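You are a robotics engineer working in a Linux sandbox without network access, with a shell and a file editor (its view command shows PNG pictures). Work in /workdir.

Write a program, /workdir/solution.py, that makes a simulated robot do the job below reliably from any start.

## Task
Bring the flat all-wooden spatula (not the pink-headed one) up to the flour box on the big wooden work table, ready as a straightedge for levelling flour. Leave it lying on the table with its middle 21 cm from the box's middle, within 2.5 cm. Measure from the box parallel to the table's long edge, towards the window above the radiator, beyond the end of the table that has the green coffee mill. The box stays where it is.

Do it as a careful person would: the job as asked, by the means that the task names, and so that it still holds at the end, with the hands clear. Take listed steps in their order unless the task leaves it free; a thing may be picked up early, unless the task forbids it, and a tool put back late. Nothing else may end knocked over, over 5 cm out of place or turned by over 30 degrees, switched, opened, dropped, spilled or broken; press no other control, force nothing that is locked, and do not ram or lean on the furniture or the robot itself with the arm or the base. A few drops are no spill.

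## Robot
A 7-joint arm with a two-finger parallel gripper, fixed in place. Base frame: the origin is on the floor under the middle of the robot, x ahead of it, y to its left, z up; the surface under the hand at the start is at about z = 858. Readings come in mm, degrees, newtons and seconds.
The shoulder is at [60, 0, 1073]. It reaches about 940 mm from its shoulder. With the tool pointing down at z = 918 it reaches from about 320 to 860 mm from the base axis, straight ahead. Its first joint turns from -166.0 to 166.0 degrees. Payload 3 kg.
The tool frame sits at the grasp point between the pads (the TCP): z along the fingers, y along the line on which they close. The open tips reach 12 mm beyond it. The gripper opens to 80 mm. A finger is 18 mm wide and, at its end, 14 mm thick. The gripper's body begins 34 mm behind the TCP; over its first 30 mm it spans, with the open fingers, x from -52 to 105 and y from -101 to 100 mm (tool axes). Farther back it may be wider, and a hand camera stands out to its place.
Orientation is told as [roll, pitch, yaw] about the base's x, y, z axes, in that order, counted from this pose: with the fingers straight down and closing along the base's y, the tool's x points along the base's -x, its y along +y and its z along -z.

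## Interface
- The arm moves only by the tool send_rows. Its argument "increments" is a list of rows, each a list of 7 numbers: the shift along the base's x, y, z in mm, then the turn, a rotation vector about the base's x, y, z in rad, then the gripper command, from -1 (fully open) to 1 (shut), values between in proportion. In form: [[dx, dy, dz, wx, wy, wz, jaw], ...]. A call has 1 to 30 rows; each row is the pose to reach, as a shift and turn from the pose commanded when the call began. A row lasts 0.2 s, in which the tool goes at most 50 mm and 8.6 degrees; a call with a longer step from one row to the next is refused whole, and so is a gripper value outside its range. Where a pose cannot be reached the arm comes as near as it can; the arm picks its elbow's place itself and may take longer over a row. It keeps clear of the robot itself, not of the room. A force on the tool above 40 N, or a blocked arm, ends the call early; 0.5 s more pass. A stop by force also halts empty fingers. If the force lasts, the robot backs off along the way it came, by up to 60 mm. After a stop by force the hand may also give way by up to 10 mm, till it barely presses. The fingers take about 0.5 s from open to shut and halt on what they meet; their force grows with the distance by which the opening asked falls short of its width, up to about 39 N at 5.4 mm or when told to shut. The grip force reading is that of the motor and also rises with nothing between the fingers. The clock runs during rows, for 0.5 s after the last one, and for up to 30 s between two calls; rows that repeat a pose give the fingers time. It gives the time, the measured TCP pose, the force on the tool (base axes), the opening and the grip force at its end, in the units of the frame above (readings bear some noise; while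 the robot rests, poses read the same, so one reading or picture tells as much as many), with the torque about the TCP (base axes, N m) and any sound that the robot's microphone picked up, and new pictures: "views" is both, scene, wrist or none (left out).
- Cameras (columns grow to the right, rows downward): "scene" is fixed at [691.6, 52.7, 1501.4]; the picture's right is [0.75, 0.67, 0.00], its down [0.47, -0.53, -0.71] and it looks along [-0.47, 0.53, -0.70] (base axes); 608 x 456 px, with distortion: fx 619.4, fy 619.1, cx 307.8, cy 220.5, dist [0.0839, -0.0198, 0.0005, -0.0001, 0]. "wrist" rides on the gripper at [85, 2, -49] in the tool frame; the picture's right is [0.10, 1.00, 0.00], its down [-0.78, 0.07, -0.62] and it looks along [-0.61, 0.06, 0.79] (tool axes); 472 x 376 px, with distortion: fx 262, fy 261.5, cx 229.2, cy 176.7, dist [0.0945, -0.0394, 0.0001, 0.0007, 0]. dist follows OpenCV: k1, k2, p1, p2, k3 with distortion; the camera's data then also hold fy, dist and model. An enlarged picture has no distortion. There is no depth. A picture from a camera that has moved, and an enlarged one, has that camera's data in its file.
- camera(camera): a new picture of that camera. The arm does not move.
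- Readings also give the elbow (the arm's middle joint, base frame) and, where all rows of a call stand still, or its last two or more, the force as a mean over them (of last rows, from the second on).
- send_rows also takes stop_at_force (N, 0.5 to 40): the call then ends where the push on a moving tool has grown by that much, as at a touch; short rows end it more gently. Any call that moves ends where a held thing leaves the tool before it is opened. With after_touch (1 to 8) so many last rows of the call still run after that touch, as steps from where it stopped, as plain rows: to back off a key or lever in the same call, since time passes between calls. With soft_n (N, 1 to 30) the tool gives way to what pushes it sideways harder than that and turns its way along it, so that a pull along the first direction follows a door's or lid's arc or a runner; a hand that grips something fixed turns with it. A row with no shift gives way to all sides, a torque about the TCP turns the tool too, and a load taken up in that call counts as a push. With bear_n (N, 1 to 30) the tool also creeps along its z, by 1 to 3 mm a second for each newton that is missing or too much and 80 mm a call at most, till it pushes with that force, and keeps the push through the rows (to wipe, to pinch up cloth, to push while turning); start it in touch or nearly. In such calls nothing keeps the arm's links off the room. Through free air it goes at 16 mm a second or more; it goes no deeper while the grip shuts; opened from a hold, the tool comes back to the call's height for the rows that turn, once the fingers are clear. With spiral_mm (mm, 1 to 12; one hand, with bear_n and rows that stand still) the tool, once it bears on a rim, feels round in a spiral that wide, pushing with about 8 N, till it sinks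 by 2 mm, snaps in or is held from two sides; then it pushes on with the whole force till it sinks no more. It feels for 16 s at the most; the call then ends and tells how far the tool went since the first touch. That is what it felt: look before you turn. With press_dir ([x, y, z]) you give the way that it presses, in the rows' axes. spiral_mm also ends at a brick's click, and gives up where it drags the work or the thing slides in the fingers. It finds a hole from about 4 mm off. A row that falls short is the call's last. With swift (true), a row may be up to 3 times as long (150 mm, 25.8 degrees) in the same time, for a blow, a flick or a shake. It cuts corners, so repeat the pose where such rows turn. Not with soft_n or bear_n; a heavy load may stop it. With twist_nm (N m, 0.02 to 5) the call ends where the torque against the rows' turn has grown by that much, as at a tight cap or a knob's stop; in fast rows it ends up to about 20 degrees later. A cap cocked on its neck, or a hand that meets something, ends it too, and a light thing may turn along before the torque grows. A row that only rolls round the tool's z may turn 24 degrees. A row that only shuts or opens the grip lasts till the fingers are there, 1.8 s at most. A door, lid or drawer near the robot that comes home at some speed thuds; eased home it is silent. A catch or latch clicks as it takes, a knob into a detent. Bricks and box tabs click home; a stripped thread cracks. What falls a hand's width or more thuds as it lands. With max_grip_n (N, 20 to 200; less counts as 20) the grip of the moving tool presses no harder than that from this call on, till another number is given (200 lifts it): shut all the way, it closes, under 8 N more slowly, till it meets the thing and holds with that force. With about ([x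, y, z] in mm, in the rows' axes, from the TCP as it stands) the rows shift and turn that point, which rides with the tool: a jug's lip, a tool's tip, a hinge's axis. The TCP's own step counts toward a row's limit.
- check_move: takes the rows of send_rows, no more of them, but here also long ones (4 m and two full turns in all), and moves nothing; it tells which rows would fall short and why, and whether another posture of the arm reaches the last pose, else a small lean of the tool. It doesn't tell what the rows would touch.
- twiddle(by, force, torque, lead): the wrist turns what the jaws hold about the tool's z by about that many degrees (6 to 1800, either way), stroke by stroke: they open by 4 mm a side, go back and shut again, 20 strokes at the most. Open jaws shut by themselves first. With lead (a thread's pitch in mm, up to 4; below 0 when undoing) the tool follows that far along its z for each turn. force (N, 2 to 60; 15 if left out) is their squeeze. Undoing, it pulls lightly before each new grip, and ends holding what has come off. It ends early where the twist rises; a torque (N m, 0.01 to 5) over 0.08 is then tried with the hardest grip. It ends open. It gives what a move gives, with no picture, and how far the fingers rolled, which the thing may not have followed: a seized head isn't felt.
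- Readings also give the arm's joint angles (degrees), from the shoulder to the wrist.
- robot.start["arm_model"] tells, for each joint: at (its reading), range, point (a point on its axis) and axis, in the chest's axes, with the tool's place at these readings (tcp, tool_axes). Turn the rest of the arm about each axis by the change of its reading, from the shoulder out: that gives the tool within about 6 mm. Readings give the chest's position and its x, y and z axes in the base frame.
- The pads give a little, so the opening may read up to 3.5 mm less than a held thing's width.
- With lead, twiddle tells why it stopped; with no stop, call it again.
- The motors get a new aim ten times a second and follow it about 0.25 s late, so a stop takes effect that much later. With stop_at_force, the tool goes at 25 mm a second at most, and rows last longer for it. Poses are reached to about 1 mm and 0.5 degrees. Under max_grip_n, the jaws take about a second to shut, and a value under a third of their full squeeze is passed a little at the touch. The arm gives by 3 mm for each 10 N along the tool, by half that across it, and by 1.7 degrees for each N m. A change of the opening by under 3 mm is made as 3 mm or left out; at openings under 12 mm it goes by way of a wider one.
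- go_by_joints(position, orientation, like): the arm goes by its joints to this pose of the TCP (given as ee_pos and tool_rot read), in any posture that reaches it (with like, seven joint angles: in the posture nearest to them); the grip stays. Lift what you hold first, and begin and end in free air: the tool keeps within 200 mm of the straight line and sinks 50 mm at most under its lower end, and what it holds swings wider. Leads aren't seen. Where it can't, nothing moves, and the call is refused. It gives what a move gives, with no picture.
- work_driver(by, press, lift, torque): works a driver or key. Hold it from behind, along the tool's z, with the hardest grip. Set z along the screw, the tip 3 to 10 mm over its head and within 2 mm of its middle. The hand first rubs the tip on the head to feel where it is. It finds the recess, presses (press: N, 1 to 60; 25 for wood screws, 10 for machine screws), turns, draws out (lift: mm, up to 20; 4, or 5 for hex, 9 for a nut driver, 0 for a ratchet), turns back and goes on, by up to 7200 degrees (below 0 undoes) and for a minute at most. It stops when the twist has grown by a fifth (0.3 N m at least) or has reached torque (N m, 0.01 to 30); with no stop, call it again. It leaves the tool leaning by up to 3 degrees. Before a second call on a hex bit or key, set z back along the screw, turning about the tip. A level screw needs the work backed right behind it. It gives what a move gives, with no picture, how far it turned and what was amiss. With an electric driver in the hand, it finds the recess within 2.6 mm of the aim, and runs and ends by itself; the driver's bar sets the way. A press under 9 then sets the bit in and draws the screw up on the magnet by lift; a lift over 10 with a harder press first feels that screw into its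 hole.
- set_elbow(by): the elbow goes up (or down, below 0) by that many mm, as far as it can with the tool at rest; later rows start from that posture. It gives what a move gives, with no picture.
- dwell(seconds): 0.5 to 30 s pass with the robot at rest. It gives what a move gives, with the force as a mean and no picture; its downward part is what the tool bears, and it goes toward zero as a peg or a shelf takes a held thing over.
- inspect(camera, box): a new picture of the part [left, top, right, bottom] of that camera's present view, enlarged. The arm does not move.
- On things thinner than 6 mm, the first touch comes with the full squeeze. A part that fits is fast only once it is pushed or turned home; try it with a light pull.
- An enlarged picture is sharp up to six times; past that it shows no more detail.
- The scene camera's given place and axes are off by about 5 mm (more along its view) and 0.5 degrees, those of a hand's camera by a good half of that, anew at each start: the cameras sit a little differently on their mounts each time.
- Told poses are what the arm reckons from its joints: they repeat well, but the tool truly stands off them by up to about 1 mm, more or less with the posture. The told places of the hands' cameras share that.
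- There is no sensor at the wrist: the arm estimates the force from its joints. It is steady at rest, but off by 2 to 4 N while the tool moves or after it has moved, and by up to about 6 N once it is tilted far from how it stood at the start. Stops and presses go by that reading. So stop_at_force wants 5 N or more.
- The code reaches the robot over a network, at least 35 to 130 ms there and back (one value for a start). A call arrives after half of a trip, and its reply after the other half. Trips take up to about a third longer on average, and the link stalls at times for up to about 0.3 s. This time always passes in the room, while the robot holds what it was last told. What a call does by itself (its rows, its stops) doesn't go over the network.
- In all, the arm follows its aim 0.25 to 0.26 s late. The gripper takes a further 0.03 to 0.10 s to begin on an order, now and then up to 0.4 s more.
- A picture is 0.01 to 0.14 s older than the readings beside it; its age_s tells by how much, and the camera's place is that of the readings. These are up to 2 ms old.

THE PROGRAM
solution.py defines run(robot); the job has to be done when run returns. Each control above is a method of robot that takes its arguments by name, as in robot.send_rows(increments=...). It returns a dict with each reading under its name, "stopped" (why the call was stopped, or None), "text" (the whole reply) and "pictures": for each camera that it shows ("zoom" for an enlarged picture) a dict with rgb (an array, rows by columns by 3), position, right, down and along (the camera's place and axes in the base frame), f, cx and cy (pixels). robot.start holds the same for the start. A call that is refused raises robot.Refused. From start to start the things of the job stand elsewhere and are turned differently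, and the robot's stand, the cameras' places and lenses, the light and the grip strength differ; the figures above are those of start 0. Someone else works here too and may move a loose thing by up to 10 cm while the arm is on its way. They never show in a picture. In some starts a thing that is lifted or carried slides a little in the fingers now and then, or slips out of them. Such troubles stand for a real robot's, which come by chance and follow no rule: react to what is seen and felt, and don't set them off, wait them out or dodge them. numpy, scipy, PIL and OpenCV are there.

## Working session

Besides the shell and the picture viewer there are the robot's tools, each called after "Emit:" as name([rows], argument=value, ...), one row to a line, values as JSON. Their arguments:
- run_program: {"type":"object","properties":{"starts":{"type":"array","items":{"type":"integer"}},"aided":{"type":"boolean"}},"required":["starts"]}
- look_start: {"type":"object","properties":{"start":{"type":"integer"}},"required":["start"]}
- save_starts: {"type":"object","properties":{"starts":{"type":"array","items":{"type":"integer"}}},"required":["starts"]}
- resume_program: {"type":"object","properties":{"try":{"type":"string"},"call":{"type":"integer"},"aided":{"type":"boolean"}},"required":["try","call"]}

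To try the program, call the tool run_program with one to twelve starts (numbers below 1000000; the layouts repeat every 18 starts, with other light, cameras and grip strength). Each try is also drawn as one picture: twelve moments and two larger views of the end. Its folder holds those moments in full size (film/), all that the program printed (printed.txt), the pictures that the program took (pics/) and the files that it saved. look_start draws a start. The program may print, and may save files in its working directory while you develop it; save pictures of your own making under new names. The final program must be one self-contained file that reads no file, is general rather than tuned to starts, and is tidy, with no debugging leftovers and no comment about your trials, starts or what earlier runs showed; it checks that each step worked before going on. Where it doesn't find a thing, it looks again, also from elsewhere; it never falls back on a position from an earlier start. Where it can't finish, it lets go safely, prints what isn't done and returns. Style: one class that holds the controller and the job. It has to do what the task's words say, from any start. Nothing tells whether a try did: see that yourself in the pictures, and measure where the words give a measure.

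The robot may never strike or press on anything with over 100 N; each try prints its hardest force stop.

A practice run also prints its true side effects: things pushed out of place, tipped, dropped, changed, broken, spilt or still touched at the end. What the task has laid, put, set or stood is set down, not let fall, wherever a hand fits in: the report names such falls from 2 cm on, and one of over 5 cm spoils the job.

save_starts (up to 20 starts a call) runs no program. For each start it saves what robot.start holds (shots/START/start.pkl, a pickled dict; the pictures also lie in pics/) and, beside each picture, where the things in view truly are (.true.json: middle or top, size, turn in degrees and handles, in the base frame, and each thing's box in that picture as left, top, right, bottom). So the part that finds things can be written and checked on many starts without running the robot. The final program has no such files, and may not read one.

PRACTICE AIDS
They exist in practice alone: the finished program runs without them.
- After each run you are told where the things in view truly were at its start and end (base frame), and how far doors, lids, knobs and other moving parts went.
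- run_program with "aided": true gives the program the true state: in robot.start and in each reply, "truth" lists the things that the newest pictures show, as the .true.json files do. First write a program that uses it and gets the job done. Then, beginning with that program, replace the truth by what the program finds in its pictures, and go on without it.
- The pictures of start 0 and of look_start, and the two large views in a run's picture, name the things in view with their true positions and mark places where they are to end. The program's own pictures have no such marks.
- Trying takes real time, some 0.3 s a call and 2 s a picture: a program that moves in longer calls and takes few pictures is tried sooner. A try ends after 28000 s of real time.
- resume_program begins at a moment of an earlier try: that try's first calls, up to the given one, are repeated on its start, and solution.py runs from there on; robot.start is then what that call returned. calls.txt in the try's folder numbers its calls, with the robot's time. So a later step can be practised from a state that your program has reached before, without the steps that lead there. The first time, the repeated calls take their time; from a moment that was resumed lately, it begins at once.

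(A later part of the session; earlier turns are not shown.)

View /workdir/pics/m.png

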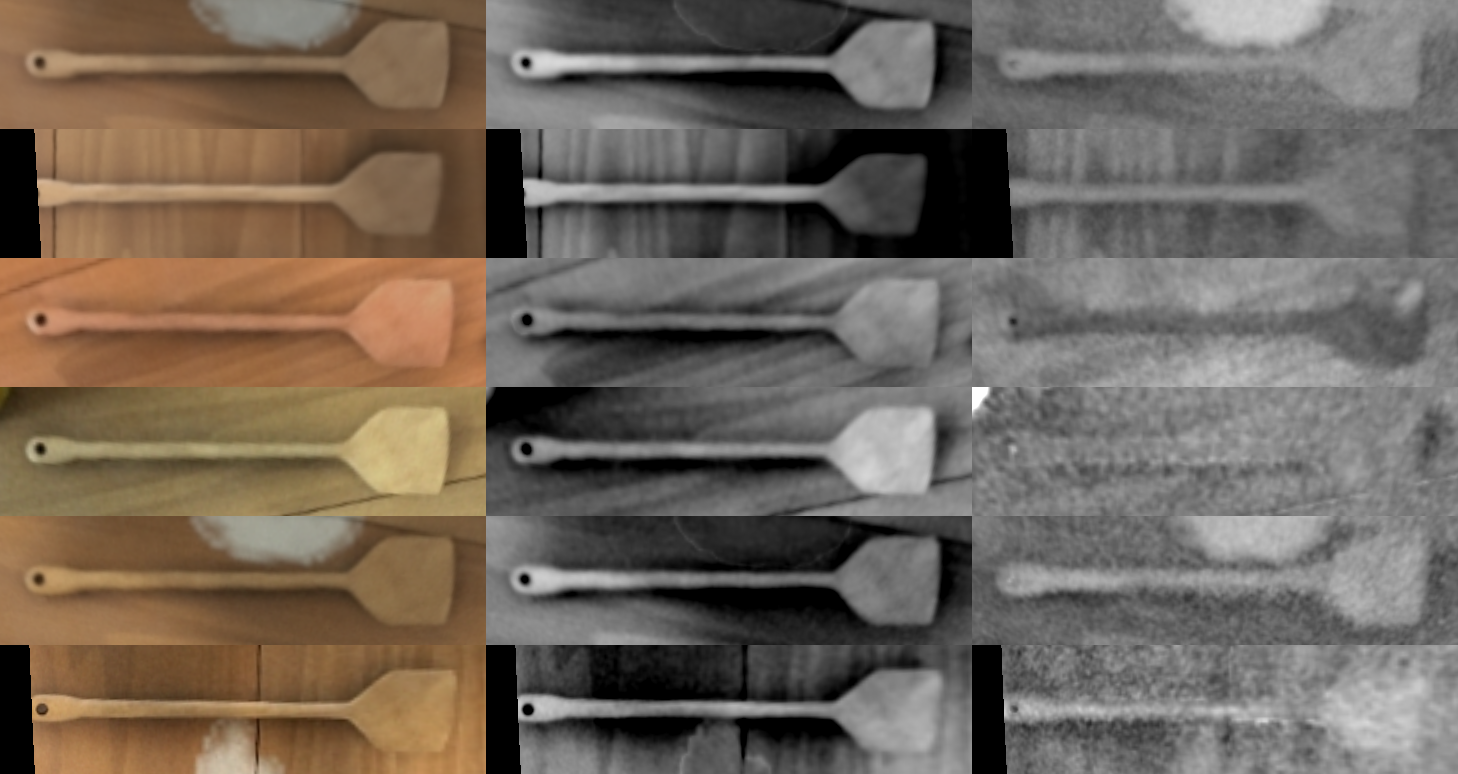

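```bash
cd /workdir && ls && cat job.py
```

```text
collect.py
dev.py
job.py
mont.py
per.py
pics
runs
shots
solution.py
start0
t1.py
t2.py
t3.py
t4.py
tab.py
tail.py
"""Lay the all-wooden spatula 21 cm from the flour box, towards the window above the radiator.

Lengths are in mm and angles in degrees, in the base frame. A thing's pose is (x, y, z, yaw), taken
at the middle of its underside; the hand's pose is (x, y, z, yaw, pitch), taken at the TCP.
"""
import itertools
from types import SimpleNamespace

import cv2
import numpy as np
from scipy import ndimage
from scipy.spatial.transform import Rotation

# The job.
DISTANCE = 210.0
TOLERANCE = 25.0
CLOSE_ENOUGH = 11.0
ATTEMPTS = 10

# The things. The spatula's x runs from its middle to its blade.
ROUGH_TABLE_Z = 858.0
BOX_SIZE = np.array([90.0, 70.0, 180.0])
HOLE_X = -144.0
SPATULA_OUTLINE = np.array([
    (-153, 0), (-151, -5.5), (-145, -8.7), (-135, -9.3), (-116, -6.3), (72, -5.2), (77, -6.5),
    (99, -25.5), (106, -28.5), (146, -28.5), (148, -26), (149.5, -10), (148, 10), (145, 26),
    (142, 28.5), (103, 28.5), (97, 26), (77, 6.5), (72, 5.2), (-116, 6.3), (-135, 9.3),
    (-145, 8.7), (-151, 5.5)])

# The robot. The hand's outline is seen from above, with its camera at -x.
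TOOL_DOWN = np.diag([-1.0, 1.0, -1.0])
SHOULDER = np.array([60.0, 0.0, 1073.0])
WRIST_BACK, WRIST_ASIDE, WRIST_REACH = 207.0, 88.0, 705.0
FINGERTIP = 12.5
HAND_OUTLINE = np.array([
    (35, -101), (55, -40), (55, 40), (35, 101), (-35, 101), (-50, 40), (-115, 28), (-115, -28),
    (-50, -40), (-35, -101)])
OPEN, AJAR, SHUT = -1.0, -0.2, 1.0
TOUCH_FORCE = 7.0

# Heights above the table.
LOOK_HEIGHT = 390.0
CLEAR_HEIGHT = 265.0
CARRY_HEIGHT = 22.0


class SpatulaJob:
    """Finds the spatula, the box and the table's window end, moves the spatula and checks it."""

    def __init__(self, robot):
        self.robot = robot
        self.state = robot.start
        self.jaw = OPEN
        self.table_z = ROUGH_TABLE_Z
        self.across = None          # bearing straight across the table, away from the robot
        self.window_side = None     # +1 if the radiator's window lies left of that, else -1
        self.box = None
        self.box_in_scene = None
        self.clutter = None
        self.failed_grips = []

    # ------------------------------------------------------------------ geometry

    @staticmethod
    def heading(yaw):
        return np.stack([np.cos(np.radians(yaw)), np.sin(np.radians(yaw))], -1)

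    @staticmethod
    def bearing(place):
        """Direction of a place as seen from the shoulder."""
        return float(np.degrees(np.arctan2(place[1] - SHOULDER[1], place[0] - SHOULDER[0])))

    @staticmethod
    def apart(a, b):
        return float(np.hypot(a[0] - b[0], a[1] - b[1]))

    @staticmethod
    def placed(poses, points):
        """Points given in a thing's own frame, in the base frame for each of its poses."""
        poses = np.asarray(poses, float)[..., None, :]
        cos, sin = np.cos(np.radians(poses[..., 3])), np.sin(np.radians(poses[..., 3]))
        x, y, z = np.asarray(points, float).T
        return np.stack([poses[..., 0] + cos * x - sin * y, poses[..., 1] + sin * x + cos * y,
                         poses[..., 2] + z], -1)

    @staticmethod
    def trace(outline, count, z=0.0):
        """Evenly spaced points on an anticlockwise outline, and their outward normals."""
        loop = np.vstack([outline, outline[:1]])
        way = np.r_[0, np.cumsum(np.hypot(*np.diff(loop, axis=0).T))]
        ticks = np.linspace(0, way[-1], count + 1)
        ring = np.stack([np.interp(ticks, way, c) for c in loop.T] + [np.full(count + 1, z)], -1)
        normals = np.cross(np.diff(ring, axis=0), [0, 0, 1])
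        return (ring[1:] + ring[:-1]) / 2, normals / np.linalg.norm(normals, axis=1, keepdims=True)

    def grid(self, middle, half, step, height=0.0):
        ticks = np.arange(-half, half + step / 2, step, dtype=float)
        x, y = np.meshgrid(middle[0] + ticks, middle[1] + ticks, indexing="ij")
        return np.stack([x, y, np.full_like(x, self.table_z + height)], -1)

    @staticmethod
    def climb(score, pose, steps, rounds=3):
        """Pattern search with shrinking steps; returns the best score and its pose."""
        moves = np.array(list(itertools.product(*[(0, -s, s) if s else (0,) for s in steps])), float)
        for _ in range(rounds):
            for _ in range(10):
                scores = score(pose + moves)
                best = int(np.argmax(scores))
                pose = pose + moves[best]
                if best == 0:
                    break
            moves /= 2
        return float(scores[best]), pose

    # ------------------------------------------------------------------ pictures

    @staticmethod
    def lens(picture):
        return SimpleNamespace(
            rgb=picture["rgb"], position=np.array(picture["position"], float),
            axes=np.array([picture["right"], picture["down"], picture["along"]], float),
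            focal=np.array([picture["f"], picture.get("fy", picture["f"])]),
            centre=np.array([picture["cx"], picture["cy"]]),
            dist=np.array(picture.get("dist", np.zeros(5)), float))

    @staticmethod
    def project(view, points):
        x, y, depth = np.moveaxis((points - view.position) @ view.axes.T, -1, 0)
        x, y = np.where(depth > 1, x, 1e3) / np.maximum(depth, 1), y / np.maximum(depth, 1)
        k1, k2, p1, p2, k3 = view.dist
        r2 = np.minimum(x * x + y * y, 2.0)
        gain = 1 + r2 * (k1 + r2 * (k2 + r2 * k3))
        u = x * gain + 2 * p1 * x * y + p2 * (r2 + 2 * x * x)
        v = y * gain + 2 * p2 * x * y + p1 * (r2 + 2 * y * y)
        return np.stack([u, v], -1) * view.focal + view.centre

    @staticmethod
    def on_plane(view, pixels, z):
        """Where the rays through these pixels meet the level z."""
        flat = ((pixels - view.centre) / view.focal).reshape(-1, 1, 2)
        flat = cv2.undistortPoints(flat, np.eye(3), view.dist)[:, 0]
        rays = np.c_[flat, np.ones(len(flat))] @ view.axes
        return view.position + rays * (z - view.position[2]) / np.minimum(rays[:, 2:], -1e-3)

    def sample(self, view, layer, points):
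        """A picture layer's value at points in the room; NaN where they are not in view."""
        pixels = self.project(view, points)
        return ndimage.map_coordinates(layer, [pixels[..., 1], pixels[..., 0]], order=1, cval=np.nan)

    def hand_mask(self, view):
        """The pixels of a wrist picture that the fingers and the gripper's body may cover."""
        axes = self.tool_turn().as_matrix() @ TOOL_DOWN
        gap = self.state["opening"] / 2
        blocks = [((-14, 14), (side * (gap - 5), side * (gap + 23 - 0.35 * z)), (z - 5, z + 5))
                  for side in (-1, 1) for z in range(12, -40, -8)]
        blocks += [((-52, 32), (y, y + 25), (-40, -30)) for y in range(-100, 100, 25)]
        mask = np.zeros(view.rgb.shape[:2], np.uint8)
        for block in blocks:
            corners = np.array(list(itertools.product(*block))) @ axes.T + self.state["ee_pos"]
            cv2.fillConvexPoly(mask, cv2.convexHull(self.project(view, corners).astype(np.int32)), 1)
        return mask > 0

    def view(self, camera, reply=None):
        """A picture (a new one, or that of a reply) with its colours taken against the table's wood."""
        view = self.lens((reply or self.robot.camera(camera=camera))["pictures"][camera])
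        log = np.log(cv2.GaussianBlur(view.rgb.astype(np.float32), (0, 0), 0.7) + 8)
        if camera == "wrist":
            log[self.hand_mask(view)] = np.nan
        points = self.grid((0, 0), 950, 15).reshape(-1, 3)
        points = points[np.abs(np.hypot(*points[:, :2].T) - 630) < 320]
        colours = np.stack([self.sample(view, log[..., k], points) for k in range(3)], -1)
        if np.isfinite(colours[:, 0]).sum() < 30:
            colours = log.reshape(-1, 3)
        wood = np.median(colours[colours[:, 0] > np.nanpercentile(colours[:, 0], 90) - 0.4], 0)
        red, green, blue = np.moveaxis(log - wood, -1, 0)
        view.light, view.pale, view.green = red, blue - red, green - 0.6 * red - 0.4 * blue
        # The spatula is a little lighter and yellower than the table, but not white like flour.
        view.tone = (red + green) / 2 + 2 * view.green - np.maximum(view.pale - 0.2, 0) * 1.5
        return view

    # ------------------------------------------------------------------ the room

    def plank_direction(self, views):
        """Direction (0 to 180) of the table top's seams and grain, and so of its long edge."""
        angles = np.arange(0, 180, 0.5)
        power = np.zeros(len(angles))
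        points = self.grid((0, 0), 900, 2.5)
        for view in views:
            light = self.sample(view, view.light, points)
            wood = (np.abs(self.sample(view, view.pale, points)) < 0.3) & (light > -0.45)
            wood = ndimage.binary_erosion(ndimage.binary_closing(wood, iterations=2), iterations=5)
            light = np.nan_to_num(light)
            detail = np.clip(light - cv2.GaussianBlur(light, (0, 0), 2), -0.1, 0.1)[wood]
            places = points[wood][:, :2]
            for k, normal in enumerate(self.heading(angles + 90)):
                power[k] += np.sum(np.bincount((places @ normal / 2.5 + 520).astype(int), detail) ** 2)
        return float(angles[np.argmax(power)])

    def ribbing(self, view, yaw):
        """How clearly (0 to 1) a radiator's evenly spaced upright ribs show in that direction."""
        side, up = np.meshgrid(np.arange(-600, 600, 1.5), np.arange(-360, -30, 1.5))
        wall = np.dstack([1000 * self.heading(yaw) + side[..., None] * self.heading(yaw + 90), up])
        shade = self.sample(view, np.log(view.rgb.mean(2) + 8), view.position + wall)
        strips = ndimage.convolve1d(shade, np.full(24, 1 / 24), axis=0)[::4]
        strips -= ndimage.gaussian_filter1d(strips, 6, axis=1, truncate=2)
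        tiles = np.lib.stride_tricks.sliding_window_view(strips, 128, axis=1)[:, ::8].reshape(-1, 128)
        waves = 2 * np.abs(np.fft.rfft(tiles, 1024)[:, 60:170] / 128) ** 2
        return float(np.sort(np.nan_to_num(waves.max(1) / (tiles.var(1) + 1e-5)))[-40:].mean())

    def map_clutter(self, views):
        """Map the table's near edge and the distance to whatever stands on it, the box apart."""
        step = 5.0
        points = self.grid(self.box, 850, step, height=20)
        light, pale, green = (np.array([self.sample(v, getattr(v, name), points) for v in views])
                              for name in ("light", "pale", "green"))
        seen = np.isfinite(light).any(0)
        bare = ((light > -0.8) & (np.abs(pale) < 0.3) & (np.abs(green) < 0.09)).any(0)
        white = ((light > -0.5) & (pale > 0.25) & (np.abs(green) < 0.09)).any(0)

        depth = points[..., :2] @ self.heading(self.across)
        edge = self.box[:2] @ self.heading(self.across) - 100
        while edge > 0:
            strip = seen & (np.abs(depth - edge) < step)
            if np.sum(bare & strip) <= 0.4 * np.sum(strip):
                break
            edge -= step

        taken = seen & ~bare & (depth > edge + 15) & (self.box_gap(points) > 25)
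        labels, count = ndimage.label(ndimage.binary_opening(taken, iterations=2))
        for label in range(1, count + 1):
            blob = labels == label
            if blob.sum() * step ** 2 < 7500 and white[blob].mean() > 0.8:
                labels[blob] = 0    # a dusting of flour
        taken = ndimage.binary_fill_holes(labels > 0)
        gap = step * (ndimage.distance_transform_edt(~taken) - ndimage.distance_transform_edt(taken))
        self.clutter = SimpleNamespace(gap=gap, corner=points[0, 0, :2], step=step, edge=edge)

    def clutter_gap(self, points):
        cells = np.moveaxis((points[..., :2] - self.clutter.corner) / self.clutter.step, -1, 0)
        return ndimage.map_coordinates(self.clutter.gap, cells, order=0, mode="nearest")

    def box_gap(self, points):
        """Signed distance from the box's footprint."""
        axes = self.heading(self.box[3] + np.array([0, 90]))
        beyond = np.abs((points[..., :2] - self.box[:2]) @ axes.T) - BOX_SIZE[:2] / 2
        return np.linalg.norm(np.maximum(beyond, 0), axis=-1) + np.minimum(beyond.max(-1), 0)

    # ------------------------------------------------------------------ the box

    def box_score(self, view, poses, blur=1.0):
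        """How well the box's silhouette parts pale card from wood, for each pose (1 at best)."""
        edges = []
        for axis in range(3):
            along, a, b = np.roll(np.eye(3), -axis, 0)
            for i, j, t in itertools.product((-1, 1), (-1, 1), np.linspace(-0.8, 0.8, 6)):
                edges.append(((i * a + j * b + t * along + [0, 0, 1]) * BOX_SIZE / 2, i * a, j * b))
        points, *faces = np.moveaxis(np.array(edges), 1, 0)
        spots = self.placed(poses, points)
        rays = spots - view.position
        one, other = (self.placed(poses, points + face) - spots for face in faces)
        rim = (one * rays).sum(-1) * (other * rays).sum(-1) < 0
        out = np.cross(np.cross(one, other), rays)
        out *= np.sign((out * (one + other)).sum(-1, keepdims=True))
        pixel = np.linalg.norm(rays, axis=-1, keepdims=True) / view.focal[0]
        out *= 1.3 * blur * pixel / (np.linalg.norm(out, axis=-1, keepdims=True) + 1e-9)
        inside, outside = (self.sample(view, view.pale, p[rim]) for p in (spots - out, spots + out))
        contrast = np.zeros(rim.shape)
        contrast[rim] = np.nan_to_num(np.tanh((inside - outside) / 0.2))
        sides, shown = contrast.reshape(-1, 12, 6).mean(2), rim[:, ::6]
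        return 0.8 * sides.sum(1) / np.maximum(shown.sum(1), 1) + 0.2 * np.where(shown, sides, 1).min(1)

    def find_box(self, view):
        """Likely poses of the box as (score, pose), best first."""
        points = self.grid((0, 0), 1250, 10).reshape(-1, 3)
        points = points[(np.hypot(*points[:, :2].T) < 1250) & (points[:, :2] @ self.heading(self.across) > 250)]
        pale = np.clip(np.nan_to_num(view.pale) / 0.3, 0, 1) * (view.light > -0.9)
        points = points[self.sample(view, cv2.blur(pale, (3, 3)), points + [0, 0, 60]) > 0.2]
        poses = np.c_[points, np.full(len(points), self.across + 90)]
        core = self.placed(poses, list(itertools.product((-25, 25), (-20, 20), range(10, 180, 40))))
        poses = poses[np.nan_to_num(self.sample(view, pale, core), nan=0.5).mean(1) > 0.6]
        scores = self.box_score(view, poses, 4.0)
        fits = []
        while len(poses) and len(fits) < 3:
            pose = poses[np.argmax(scores)]
            others = np.hypot(*(poses - pose)[:, :2].T) > 80
            poses, scores = poses[others], scores[others]
            pose = max((self.climb(lambda p: self.box_score(view, p, 3.0), pose + [0, 0, 0, turn], (8, 8, 0, 8), 2)
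                        for turn in (0, 60, 120)), key=lambda fit: fit[0])[1]
            fits.append(self.climb(lambda p: self.box_score(view, p), pose, (3, 3, 3, 3)))
< truncated lines 307-450 >
...self.state["ee_pos"][2] < self.table_z + BOX_SIZE[2] + 2 * FINGERTIP:
                raise RuntimeError("the hand cannot rise clear of the table")
        self.set_jaw(OPEN)

    def travel(self, pose):
        """Go to a pose high above the table, with the elbow upright; returns whether the hand arrived."""
        self.rise()
        swing = self.bearing(pose)
        try:
            self.state = self.robot.go_by_joints(
                position=[*map(float, pose[:3])], orientation=[0.0, float(pose[4]), float((pose[3] + 180) % 360 - 180)],
                like=[swing, 0.0, 0.0, 110.0, 0.0, 70.0, float(swing - pose[3])])
        except self.robot.Refused:
            pass    # the straight move below then goes the whole way
        return self.move([pose])

    def look_at(self, place, height=0.0, turn=0.0):
        """A wrist view of a place from above, leaning out as far as the reach makes necessary."""
        yaw = self.bearing(place) + turn
        for pitch in range(12, -40, -3):
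            back = (LOOK_HEIGHT - height) * np.tan(np.radians(29 - pitch))
            camera = np.r_[place[:2] - back * self.heading(yaw), self.table_z + LOOK_HEIGHT]
            tcp = camera + Rotation.from_euler("yz", [pitch, yaw], degrees=True).apply([90, 0, -50])
            pose = np.r_[tcp, yaw, pitch]
            roomy = back > 200 or self.apart(place, SHOULDER) < 520
            if roomy and self.stretch(pose) < WRIST_REACH - 20 and self.apart(pose, SHOULDER) < 720:
                break
        self.travel(self.drawn_in(pose))
        return self.view("wrist")

    # ------------------------------------------------------------------ planning

    def crowding(self, poses, body):
        """Cost of a body's nearness to things at each pose, and its gaps to the box and the rest."""
        points = self.placed(poses, body)
        box, rest = self.box_gap(points).min(-1), self.clutter_gap(points).min(-1)
        return (np.maximum(50 - box, 0) / 10) ** 2 + (np.maximum(30 - rest, 0) / 12) ** 2, box, rest

    def workable(self, pose):
        wrist = pose[3] - self.bearing(pose)
        return (-100 < wrist < 190 and self.apart(pose, SHOULDER) > 290
                and self.stretch(pose + [0, 0, CARRY_HEIGHT, 0, 0]) < WRIST_REACH)

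    def grip_options(self, spatula, goal):
        """Ways to take the spatula and to lay its middle on the goal, best first.

        The favourite grip is near the handle's end with the camera over the hole: there the camera
        can check the grip, and the blade reaches farthest. Leaning the hand adds a little reach.
        """
        hand = self.trace(HAND_OUTLINE, 36)[0]
        options = []
        for hold, way, lean in itertools.product((-85, -105, -65, -35, 0, 35), (1, -1), (0, 10)):
            place = spatula[:2] + hold * self.heading(spatula[3])
            yaw = self.unwound(place, spatula[3] + 90 * (1 - way))
            pick = np.r_[place, self.table_z + FINGERTIP, yaw, -way * lean]
            pick_cost, box, rest = self.crowding(pick, hand)
            if not self.workable(pick) or box < 8 or rest < -25:
                continue
            inland = place @ self.heading(self.across) - self.clutter.edge
            pick_cost += (abs(hold + 85) / 25 + (1 - way) * 2 + lean / 7 + (max(15 - inland, 0) / 8) ** 2
                          + 3 * self.failed_grips.count((hold, way)))
            load = way * (self.trace(SPATULA_OUTLINE, 40)[0] - [hold, 0, 0])
            for turn in range(-180, 181, 6):
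                put = pick + [0, 0, 0, turn, 0]
                put[:2] = goal + hold * self.heading(spatula[3] + turn)
                if self.workable(put):
                    cost, box, rest = self.crowding(put, np.r_[hand, load])
                    if box > 10 and rest > -10:
                        cost += pick_cost + abs(turn) / 90 + max(self.stretch(put) - 670, 0) / 30
                        options.append(SimpleNamespace(cost=cost, grip=(hold, way), pick=pick, put=put,
                                                       middle=-way * hold, body=np.r_[hand, load]))
        return sorted(options, key=lambda option: option.cost)

    def way_round(self, plan):
        """The best pose to pass on the way from pick to put, or None if every way is blocked."""
        middle = (plan.pick + plan.put) / 2
        spread = range(-240, 241, 40)
        turns = np.linspace(-0.5, 0.5, 3) * (plan.put[3] - plan.pick[3])
        vias = [middle + [x, y, 0, turn, 0] for x, y, turn in itertools.product(spread, spread, turns)]
        vias = np.array([plan.pick] + [via for via in vias if self.workable(via)])
        paths = np.concatenate([np.linspace(plan.pick, vias, 16), np.linspace(vias, plan.put, 16)])
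        cost, box, rest = self.crowding(paths, plan.body)
        inland = self.placed(paths, [(plan.middle, 0, 0)])[..., 0, :2] @ self.heading(self.across)
        cost += (np.maximum(self.clutter.edge + 70 - inland, 0) / 15) ** 2
        length = np.linalg.norm(np.diff(paths[..., :4], axis=0) * [1, 1, 1, 2], axis=-1).sum(0)
        free = (box.min(0) > min(10, box[0, 0] - 3)) & (rest.min(0) > min(0, rest[0, 0], rest[-1, 0]) - 6)
        total = np.where(free, cost.mean(0) + cost.max(0) + length / 200, np.inf)
        return vias[np.argmin(total)] if free.any() else None

    def plan(self, spatula, goal):
        """Choose grip and route, and bring the hand over the grip.

        If no grip reaches the goal, the spatula goes to a place short of it to be gripped anew.
        """
        lift = np.array([0, 0, CARRY_HEIGHT, 0, 0])
        for short in (0, 70, 140, 210):
            tried = []
            for plan in self.grip_options(spatula, goal - short * self.heading(self.bearing(goal))):
                if tried.count(plan.grip) >= 3:
                    continue
                tried.append(plan.grip)
                plan.via = self.way_round(plan)
                if plan.via is not None and self.travel(self.drawn_in(self.at_height(plan.pick, CLEAR_HEIGHT))):
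                    route = [plan.pick, plan.via + lift, plan.put + lift, plan.put]
                    if "fall short" not in self.robot.check_move(increments=self.rows(route))["text"]:
                        return plan
        return None

    # ------------------------------------------------------------------ the job's steps

    def survey(self):
        """Find how the table runs and which end has the radiator; returns the views taken."""
        views = [self.view(camera, self.robot.start) for camera in ("scene", "wrist")]
        self.across = self.plank_direction(views) - 90
        watched = self.on_plane(views[0], views[0].centre, self.table_z)[0]
        if watched[:2] @ self.heading(self.across) < 0:
            self.across -= np.copysign(180, self.across)
        ribs = {-1: 0.0, 1: 0.0}
        for swing, field in ((0, 0.42), (-25, 0.3), (15, 0.3)):
            place = 480 * self.heading(self.across + swing)
            for side in ribs:
                self.travel(np.r_[place, self.table_z + 340, self.across + 70 * side, -38])
                view, yaw = self.view("wrist"), self.across + 90 * side
                aim = self.project(view, view.position + np.r_[1000 * self.heading(yaw - 5 * side), -190])
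                half = field * view.focal * [1, 0.8]
                aim = np.clip(aim, half, view.rgb.shape[1::-1] - half)
                zoom = self.robot.inspect(camera="wrist", box=[*map(int, np.r_[aim - half, aim + half])])
                ribs[side] = max(ribs[side], self.ribbing(self.lens(zoom["pictures"]["zoom"]), yaw))
                views.append(view)
            if abs(ribs[1] - ribs[-1]) > 0.2:
                self.window_side = max(ribs, key=ribs.get)
                return views
        raise RuntimeError("the radiator under the window was not found at either end of the table")

    @staticmethod
    def hints(find, views):
        fits = sorted((fit for view in views for fit in find(view)), key=lambda fit: -fit[0])
        return [pose for score, pose in fits[:3] if score > 0.45]

    def seek(self, name, find, hints, height=0.0, turn=0.0):
        """Look at the hinted places, then all over the table, till a thing shows clearly from near by."""
        sweep = [(distance * self.heading(self.across + swing), extra)
                 for distance, extra in ((720, 0), (520, -20), (900, 20)) for swing in (45, 15, -15, -45)]
        queue, visited = [(hint, 0) for hint in hints] + sweep, []
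        while queue and len(visited) < 20:
            place, extra = queue.pop(0)
            ahead = place[:2] @ self.heading(self.across) > 150 and self.apart(place, SHOULDER) > 280
            if not ahead or any(self.apart(place, p) < 60 and extra == e for p, e in visited):
                continue
            visited.append((place, extra))
            view = self.look_at(place, height, turn + extra)
            for score, pose in find(view)[:1]:
                centred = self.apart(pose, place) < 130
                if score > 0.6 and centred:
                    return pose, view
                if score > 0.4:
                    queue[:0] = [(pose, e) for e in ((25, -25) if centred else (0,))]
        raise RuntimeError(f"the {name} was not found")

    def goal(self):
        return self.box[:2] + DISTANCE * self.heading(self.across + 90 * self.window_side)

    def measure(self, box_hints, spatula_hints):
        """Look at the box, at the goal and at the spatula afresh; returns the spatula's pose."""
        first_time = self.box is None
        self.box, box_view = self.seek("flour box", self.find_box, box_hints, BOX_SIZE[2] / 2)
        goal_view = self.look_at(self.goal(), turn=10)
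        views = [box_view, goal_view]
        if first_time:
            self.across += (self.plank_direction(views) - self.across) % 180 - 90
        _, self.box = self.climb(lambda p: sum(self.box_score(v, p) for v in views), self.box, (2, 2, 2, 2))
        if first_time:
            self.table_z = float(self.box[2])

        score, spatula = (self.find_spatula(goal_view) or [(0.0, None)])[0]
        if score < 0.6 or self.apart(spatula, self.goal()) > 100:
            if score >= 0.6:
                spatula_hints = [spatula] + spatula_hints
            spatula_hints = spatula_hints + self.hints(self.find_spatula, [self.view("scene")])
            spatula, view = self.seek("wooden spatula", self.find_spatula, spatula_hints, turn=-10)
            views.append(view)
        self.map_clutter(views)
        return spatula

    def holding(self):
        return self.jaw == SHUT and 6 < self.state["opening"] < 20

    def check_grip(self, plan, height):
        """See how the spatula sits in the fingers and adapt the put pose; returns whether it showed."""
        hand = self.hand_pose()
        ahead = self.heading(hand[3])
        yaw = hand[3] + 90 * (1 - plan.grip[1])
        seen = self.spatula_nearby(np.r_[hand[:2] + plan.middle * ahead, self.table_z + height, yaw])
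        if seen is not None:
            slid = (seen[:2] - hand[:2]) @ ahead - plan.middle
            plan.middle += slid
            plan.put[:2] -= slid * self.heading(plan.put[3])
            plan.put = self.drawn_in(plan.put)
        return seen is not None

    def pick_up(self, plan, spatula):
        """Straddle the handle, feel for the table and grip; returns whether the spatula is held."""
        self.set_jaw(AJAR)
        if not self.move([self.drawn_in(self.at_height(plan.pick, h)) for h in np.linspace(235, 80, 6)]):
            self.failed_grips.append(plan.grip)
            return False
        arrived = any(self.move([self.at_height(plan.pick, 38)], step=5, stop_at_force=TOUCH_FORCE) for _ in range(2))
        if self.spatula_nearby(spatula) is None:
            return False
        if arrived:
            touch = FINGERTIP + 0.14 * abs(plan.pick[4])
            early = self.feel_down(plan.pick, touch)
            surface = early if self.state["stopped"] else 0.0
            self.move([self.at_height(plan.pick, surface + touch + 1.5)])
            if self.spatula_nearby(self.at_height(spatula, surface)) is not None:
                self.set_jaw(SHUT)
            if self.holding():
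                self.table_z += surface
                plan.pick[2] = plan.via[2] = plan.put[2] = self.state["ee_pos"][2]
                if self.check_grip(plan, 0.0):
                    return True
        self.failed_grips.append(plan.grip)
        return False

    def carry(self, plan):
        """Carry the spatula low over the table and lower it onto the goal, unless it slips on the way."""
        lift = np.array([0, 0, CARRY_HEIGHT, 0, 0])
        if not (self.move([plan.pick + lift], step=6) and self.holding()):
            return
        if not (self.move([plan.via + lift, plan.put + lift], step=16) and self.holding()):
            return
        self.check_grip(plan, CARRY_HEIGHT)
        if not (self.move([plan.put + lift], step=8) and self.holding()):
            return
        if self.feel_down(plan.put, plan.put[2] - self.table_z) > 8 and self.holding():
            # Something is in the way underneath: go back to where the table was free.
            self.failed_grips.append(plan.grip)
            self.move([plan.put + lift, plan.via + lift, plan.pick + lift], step=16)

    def let_go(self):
        """Set down whatever is held, release it and take the hand clear."""
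        if self.jaw == SHUT and self.state["opening"] > 2:
            if self.state["ee_pos"][2] > self.table_z + FINGERTIP + 6:
                self.feel_down(self.hand_pose(), FINGERTIP + 2)
            self.set_jaw(AJAR)
            self.move([self.hand_pose() + [0, 0, 20, 0, 0]], step=8)
        self.rise()

    def work(self):
        views = self.survey()
        spatula = self.measure(self.hints(self.find_box, views), self.hints(self.find_spatula, views[:2]))
        for _ in range(ATTEMPTS):
            if self.apart(spatula, self.goal()) < CLOSE_ENOUGH:
                break
            plan = self.plan(spatula, self.goal())
            if plan and self.pick_up(plan, spatula) and not self.box_has_moved():
                self.carry(plan)
                spatula = self.placed(self.hand_pose(), [(plan.middle, 0, 0)])[0]
            self.let_go()
            spatula = self.measure([self.box], [spatula])
        miss = self.apart(spatula, self.goal())
        if miss > TOLERANCE:
            raise RuntimeError(f"the spatula still lies {miss:.0f} mm from its place by the flour box")
        print(f"Done: the spatula lies {miss:.0f} mm from its place by the flour box.")

    def run(self):
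        try:
            self.work()
        except (RuntimeError, self.robot.Refused) as problem:
            print(f"Not done: {problem}.")
            try:
                self.let_go()
            except (RuntimeError, self.robot.Refused) as stuck:
                print(f"The hand is not clear: {stuck}.")


def run(robot):
    SpatulaJob(robot).run()
```

```bash
cd /workdir && cat tail.py && cat t2.py && cat t3.py && cat mont.py && ls runs | tail -30
```

```text
import pickle, time
class Dbg(SpatulaJob):
    pass
def run(robot):
    out=open('trace.txt','w'); views=[]
    def short(x):
        if isinstance(x,np.ndarray): return np.round(x,1).tolist() if x.size<8 else '..'
        if isinstance(x,(float,np.floating)): return round(float(x),2)
        if isinstance(x,(list,tuple)): return [short(k) for k in x[:3]]
        if isinstance(x,SimpleNamespace): return {k:short(v) for k,v in vars(x).items()} if hasattr(x,'pick') else f'v{getattr(x,"n","")}'
        return x if isinstance(x,(int,str,bool,type(None))) else '.'
    def wrap(name):
        f=getattr(SpatulaJob,name)
        def g(self,*a,**k):
            t=time.process_time(); r=f(self,*a,**k)
            if name=='view':
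                r.n=len(views); views.append((a[0],{k:v for k,v in vars(r).items() if k not in('light','pale','green','tone')},{k:v for k,v in self.state.items() if k!='pictures'},self.table_z,self.across,self.box))
            if name=='map_clutter': cv2.imwrite(f'clutter{len(views)}.png',(self.clutter.gap<0).astype(np.uint8)*255); r2=self.clutter.edge
            extra=f"{short(self.hand_pose())} q{np.round(self.state['joint angles']).astype(int).tolist()} o{self.state['opening']} {(self.state['stopped'] or '')[:60]}" if name in('move','set_jaw') else (r2 if name=='map_clutter' else (short([self.box,self.table_z,self.across]) if name=='measure' else (short(last[0]) if name=='spatula_nearby' else '')))
            print(self.state['time_s'],name,short(a) if name not in('move',) else '','->',short(r),extra,f'[{time.process_time()-t:.1f}]',file=out,flush=True)
            return r
        setattr(Dbg,name,g)
    last=[None]
    def climb(*a,**k): last[0]=SpatulaJob.climb(*a,**k); return last[0]
    Dbg.climb=staticmethod(climb)
    for n in 'view ribbing plank_direction map_clutter find_box find_spatula spatula_nearby box_has_moved move set_jaw feel_down look_at plan measure check_grip pick_up carry'.split(): wrap(n)
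    try: Dbg(robot).run()
    finally: pickle.dump(views,open('views.pkl','wb'))
from job import *
import pickle,glob,time
for f in sorted(glob.glob('runs/00[45]*/log.pkl')):
    L=[l for l in pickle.load(open(f,'rb')) if l[0]!='n'];box=L[-1][2]['flour box'];p=SpatulaJob(SimpleNamespace(start=L[0][1]));p.across=n=box['yaw']-90;o=f.split('/')[1][9:]
    for tag,d,T in L:
        p.state=d
        if tag[:3]=='rad': o+=f' r{p.ribbing(p.lens(d["pictures"]["zoom"]),n+np.sign(int(tag[3:]))*90):.2f}'
        for name,find,tags in (('flour box',p.find_box,('start','pan65','box')),('wooden spatula',p.find_spatula,('start','spA','check'))):
          if tag in tags:
            t=T.get(name,box);F=find(p.view('scene' if tag=='start' else 'wrist',d))
            good=[x for x in F if p.apart(x[1],t['centre'])<50];bad=[x[0] for x in F if not any(x is y for y in good)]
            o+=f' |{name[0]}{tag[:3]} '+(f'{good[0][0]:.2f} e{p.apart(good[0][1],t["centre"]):.0f}' if good else '--')+f' b{max(bad+[0]):.2f}'
    print(o.replace('0.','.'))
from job import *
from mont import *
import pickle
ims=[];lab=[]
for f,tg in (('004_start2','spA'),('004_start2','check'),('005_start10','spA'),('005_start11','spA'),('005_start20','spA'),('005_start15','check')):
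    for tag,d,T in pickle.load(open(f'runs/{f}/log.pkl','rb')):
        if tag==tg:
            p=SpatulaJob(SimpleNamespace(start=d));v=p.view('wrist',d);t=T['wooden spatula'];p.table_z=t['foot_top_z'][0]
            s,q=p.find_spatula(v)[0];s2,q2=p.climb(lambda x:p.spatula_score(v,x),q,(2,2,3,.5))
            print(f,tg,round(s,2),[round(float(np.nan_to_num(c).mean()),2) for c in p.spatula_contrast(v,q[None],1)],'zfree',round(s2,2),np.round(q2-q,1))
            S,U=np.meshgrid(np.arange(-170,170,.7),np.arange(-45,45,.7));X=p.placed(q,np.c_[S.ravel(),U.ravel(),0*S.ravel()+6]).reshape(*S.shape,3)
            a=np.dstack([p.sample(v,v.rgb[...,k].astype(float),X) for k in (2,1,0)])
            ims+=[np.nan_to_num(i).clip(0,255).astype(np.uint8) for i in (a,np.dstack([128+250*p.sample(v,v.tone,X)]*3),np.dstack([128+1500*p.sample(v,v.green,X)]*3))]
mont(ims,3,'pics/m.png',1)
import cv2,sys,numpy as np
def mont(files,cols,out,scale=1.0,labels=None):
    ims=[cv2.imread(f) if isinstance(f,str) else f for f in files]
    ims=[cv2.resize(i,None,fx=scale,fy=scale,interpolation=cv2.INTER_AREA) for i in ims]
    h=max(i.shape[0] for i in ims);w=max(i.shape[1] for i in ims)
    rows=(len(ims)+cols-1)//cols
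    M=np.zeros((rows*h,cols*w,3),np.uint8)
    for k,i in enumerate(ims):
        M[k//cols*h:k//cols*h+i.shape[0],k%cols*w:k%cols*w+i.shape[1]]=i
        if labels: cv2.putText(M,str(labels[k]),(k%cols*w+5,k//cols*h+20),0,0.7,(0,255,0),2)
    cv2.imwrite(out,M)
002_start0
004_start0
004_start1
004_start2
004_start3
004_start4
004_start5
004_start6
004_start7
004_start8
005_start10
005_start11
005_start12
005_start13
005_start14
005_start15
005_start16
005_start17
005_start20
005_start7
005_start8
005_start9
006_start0
```

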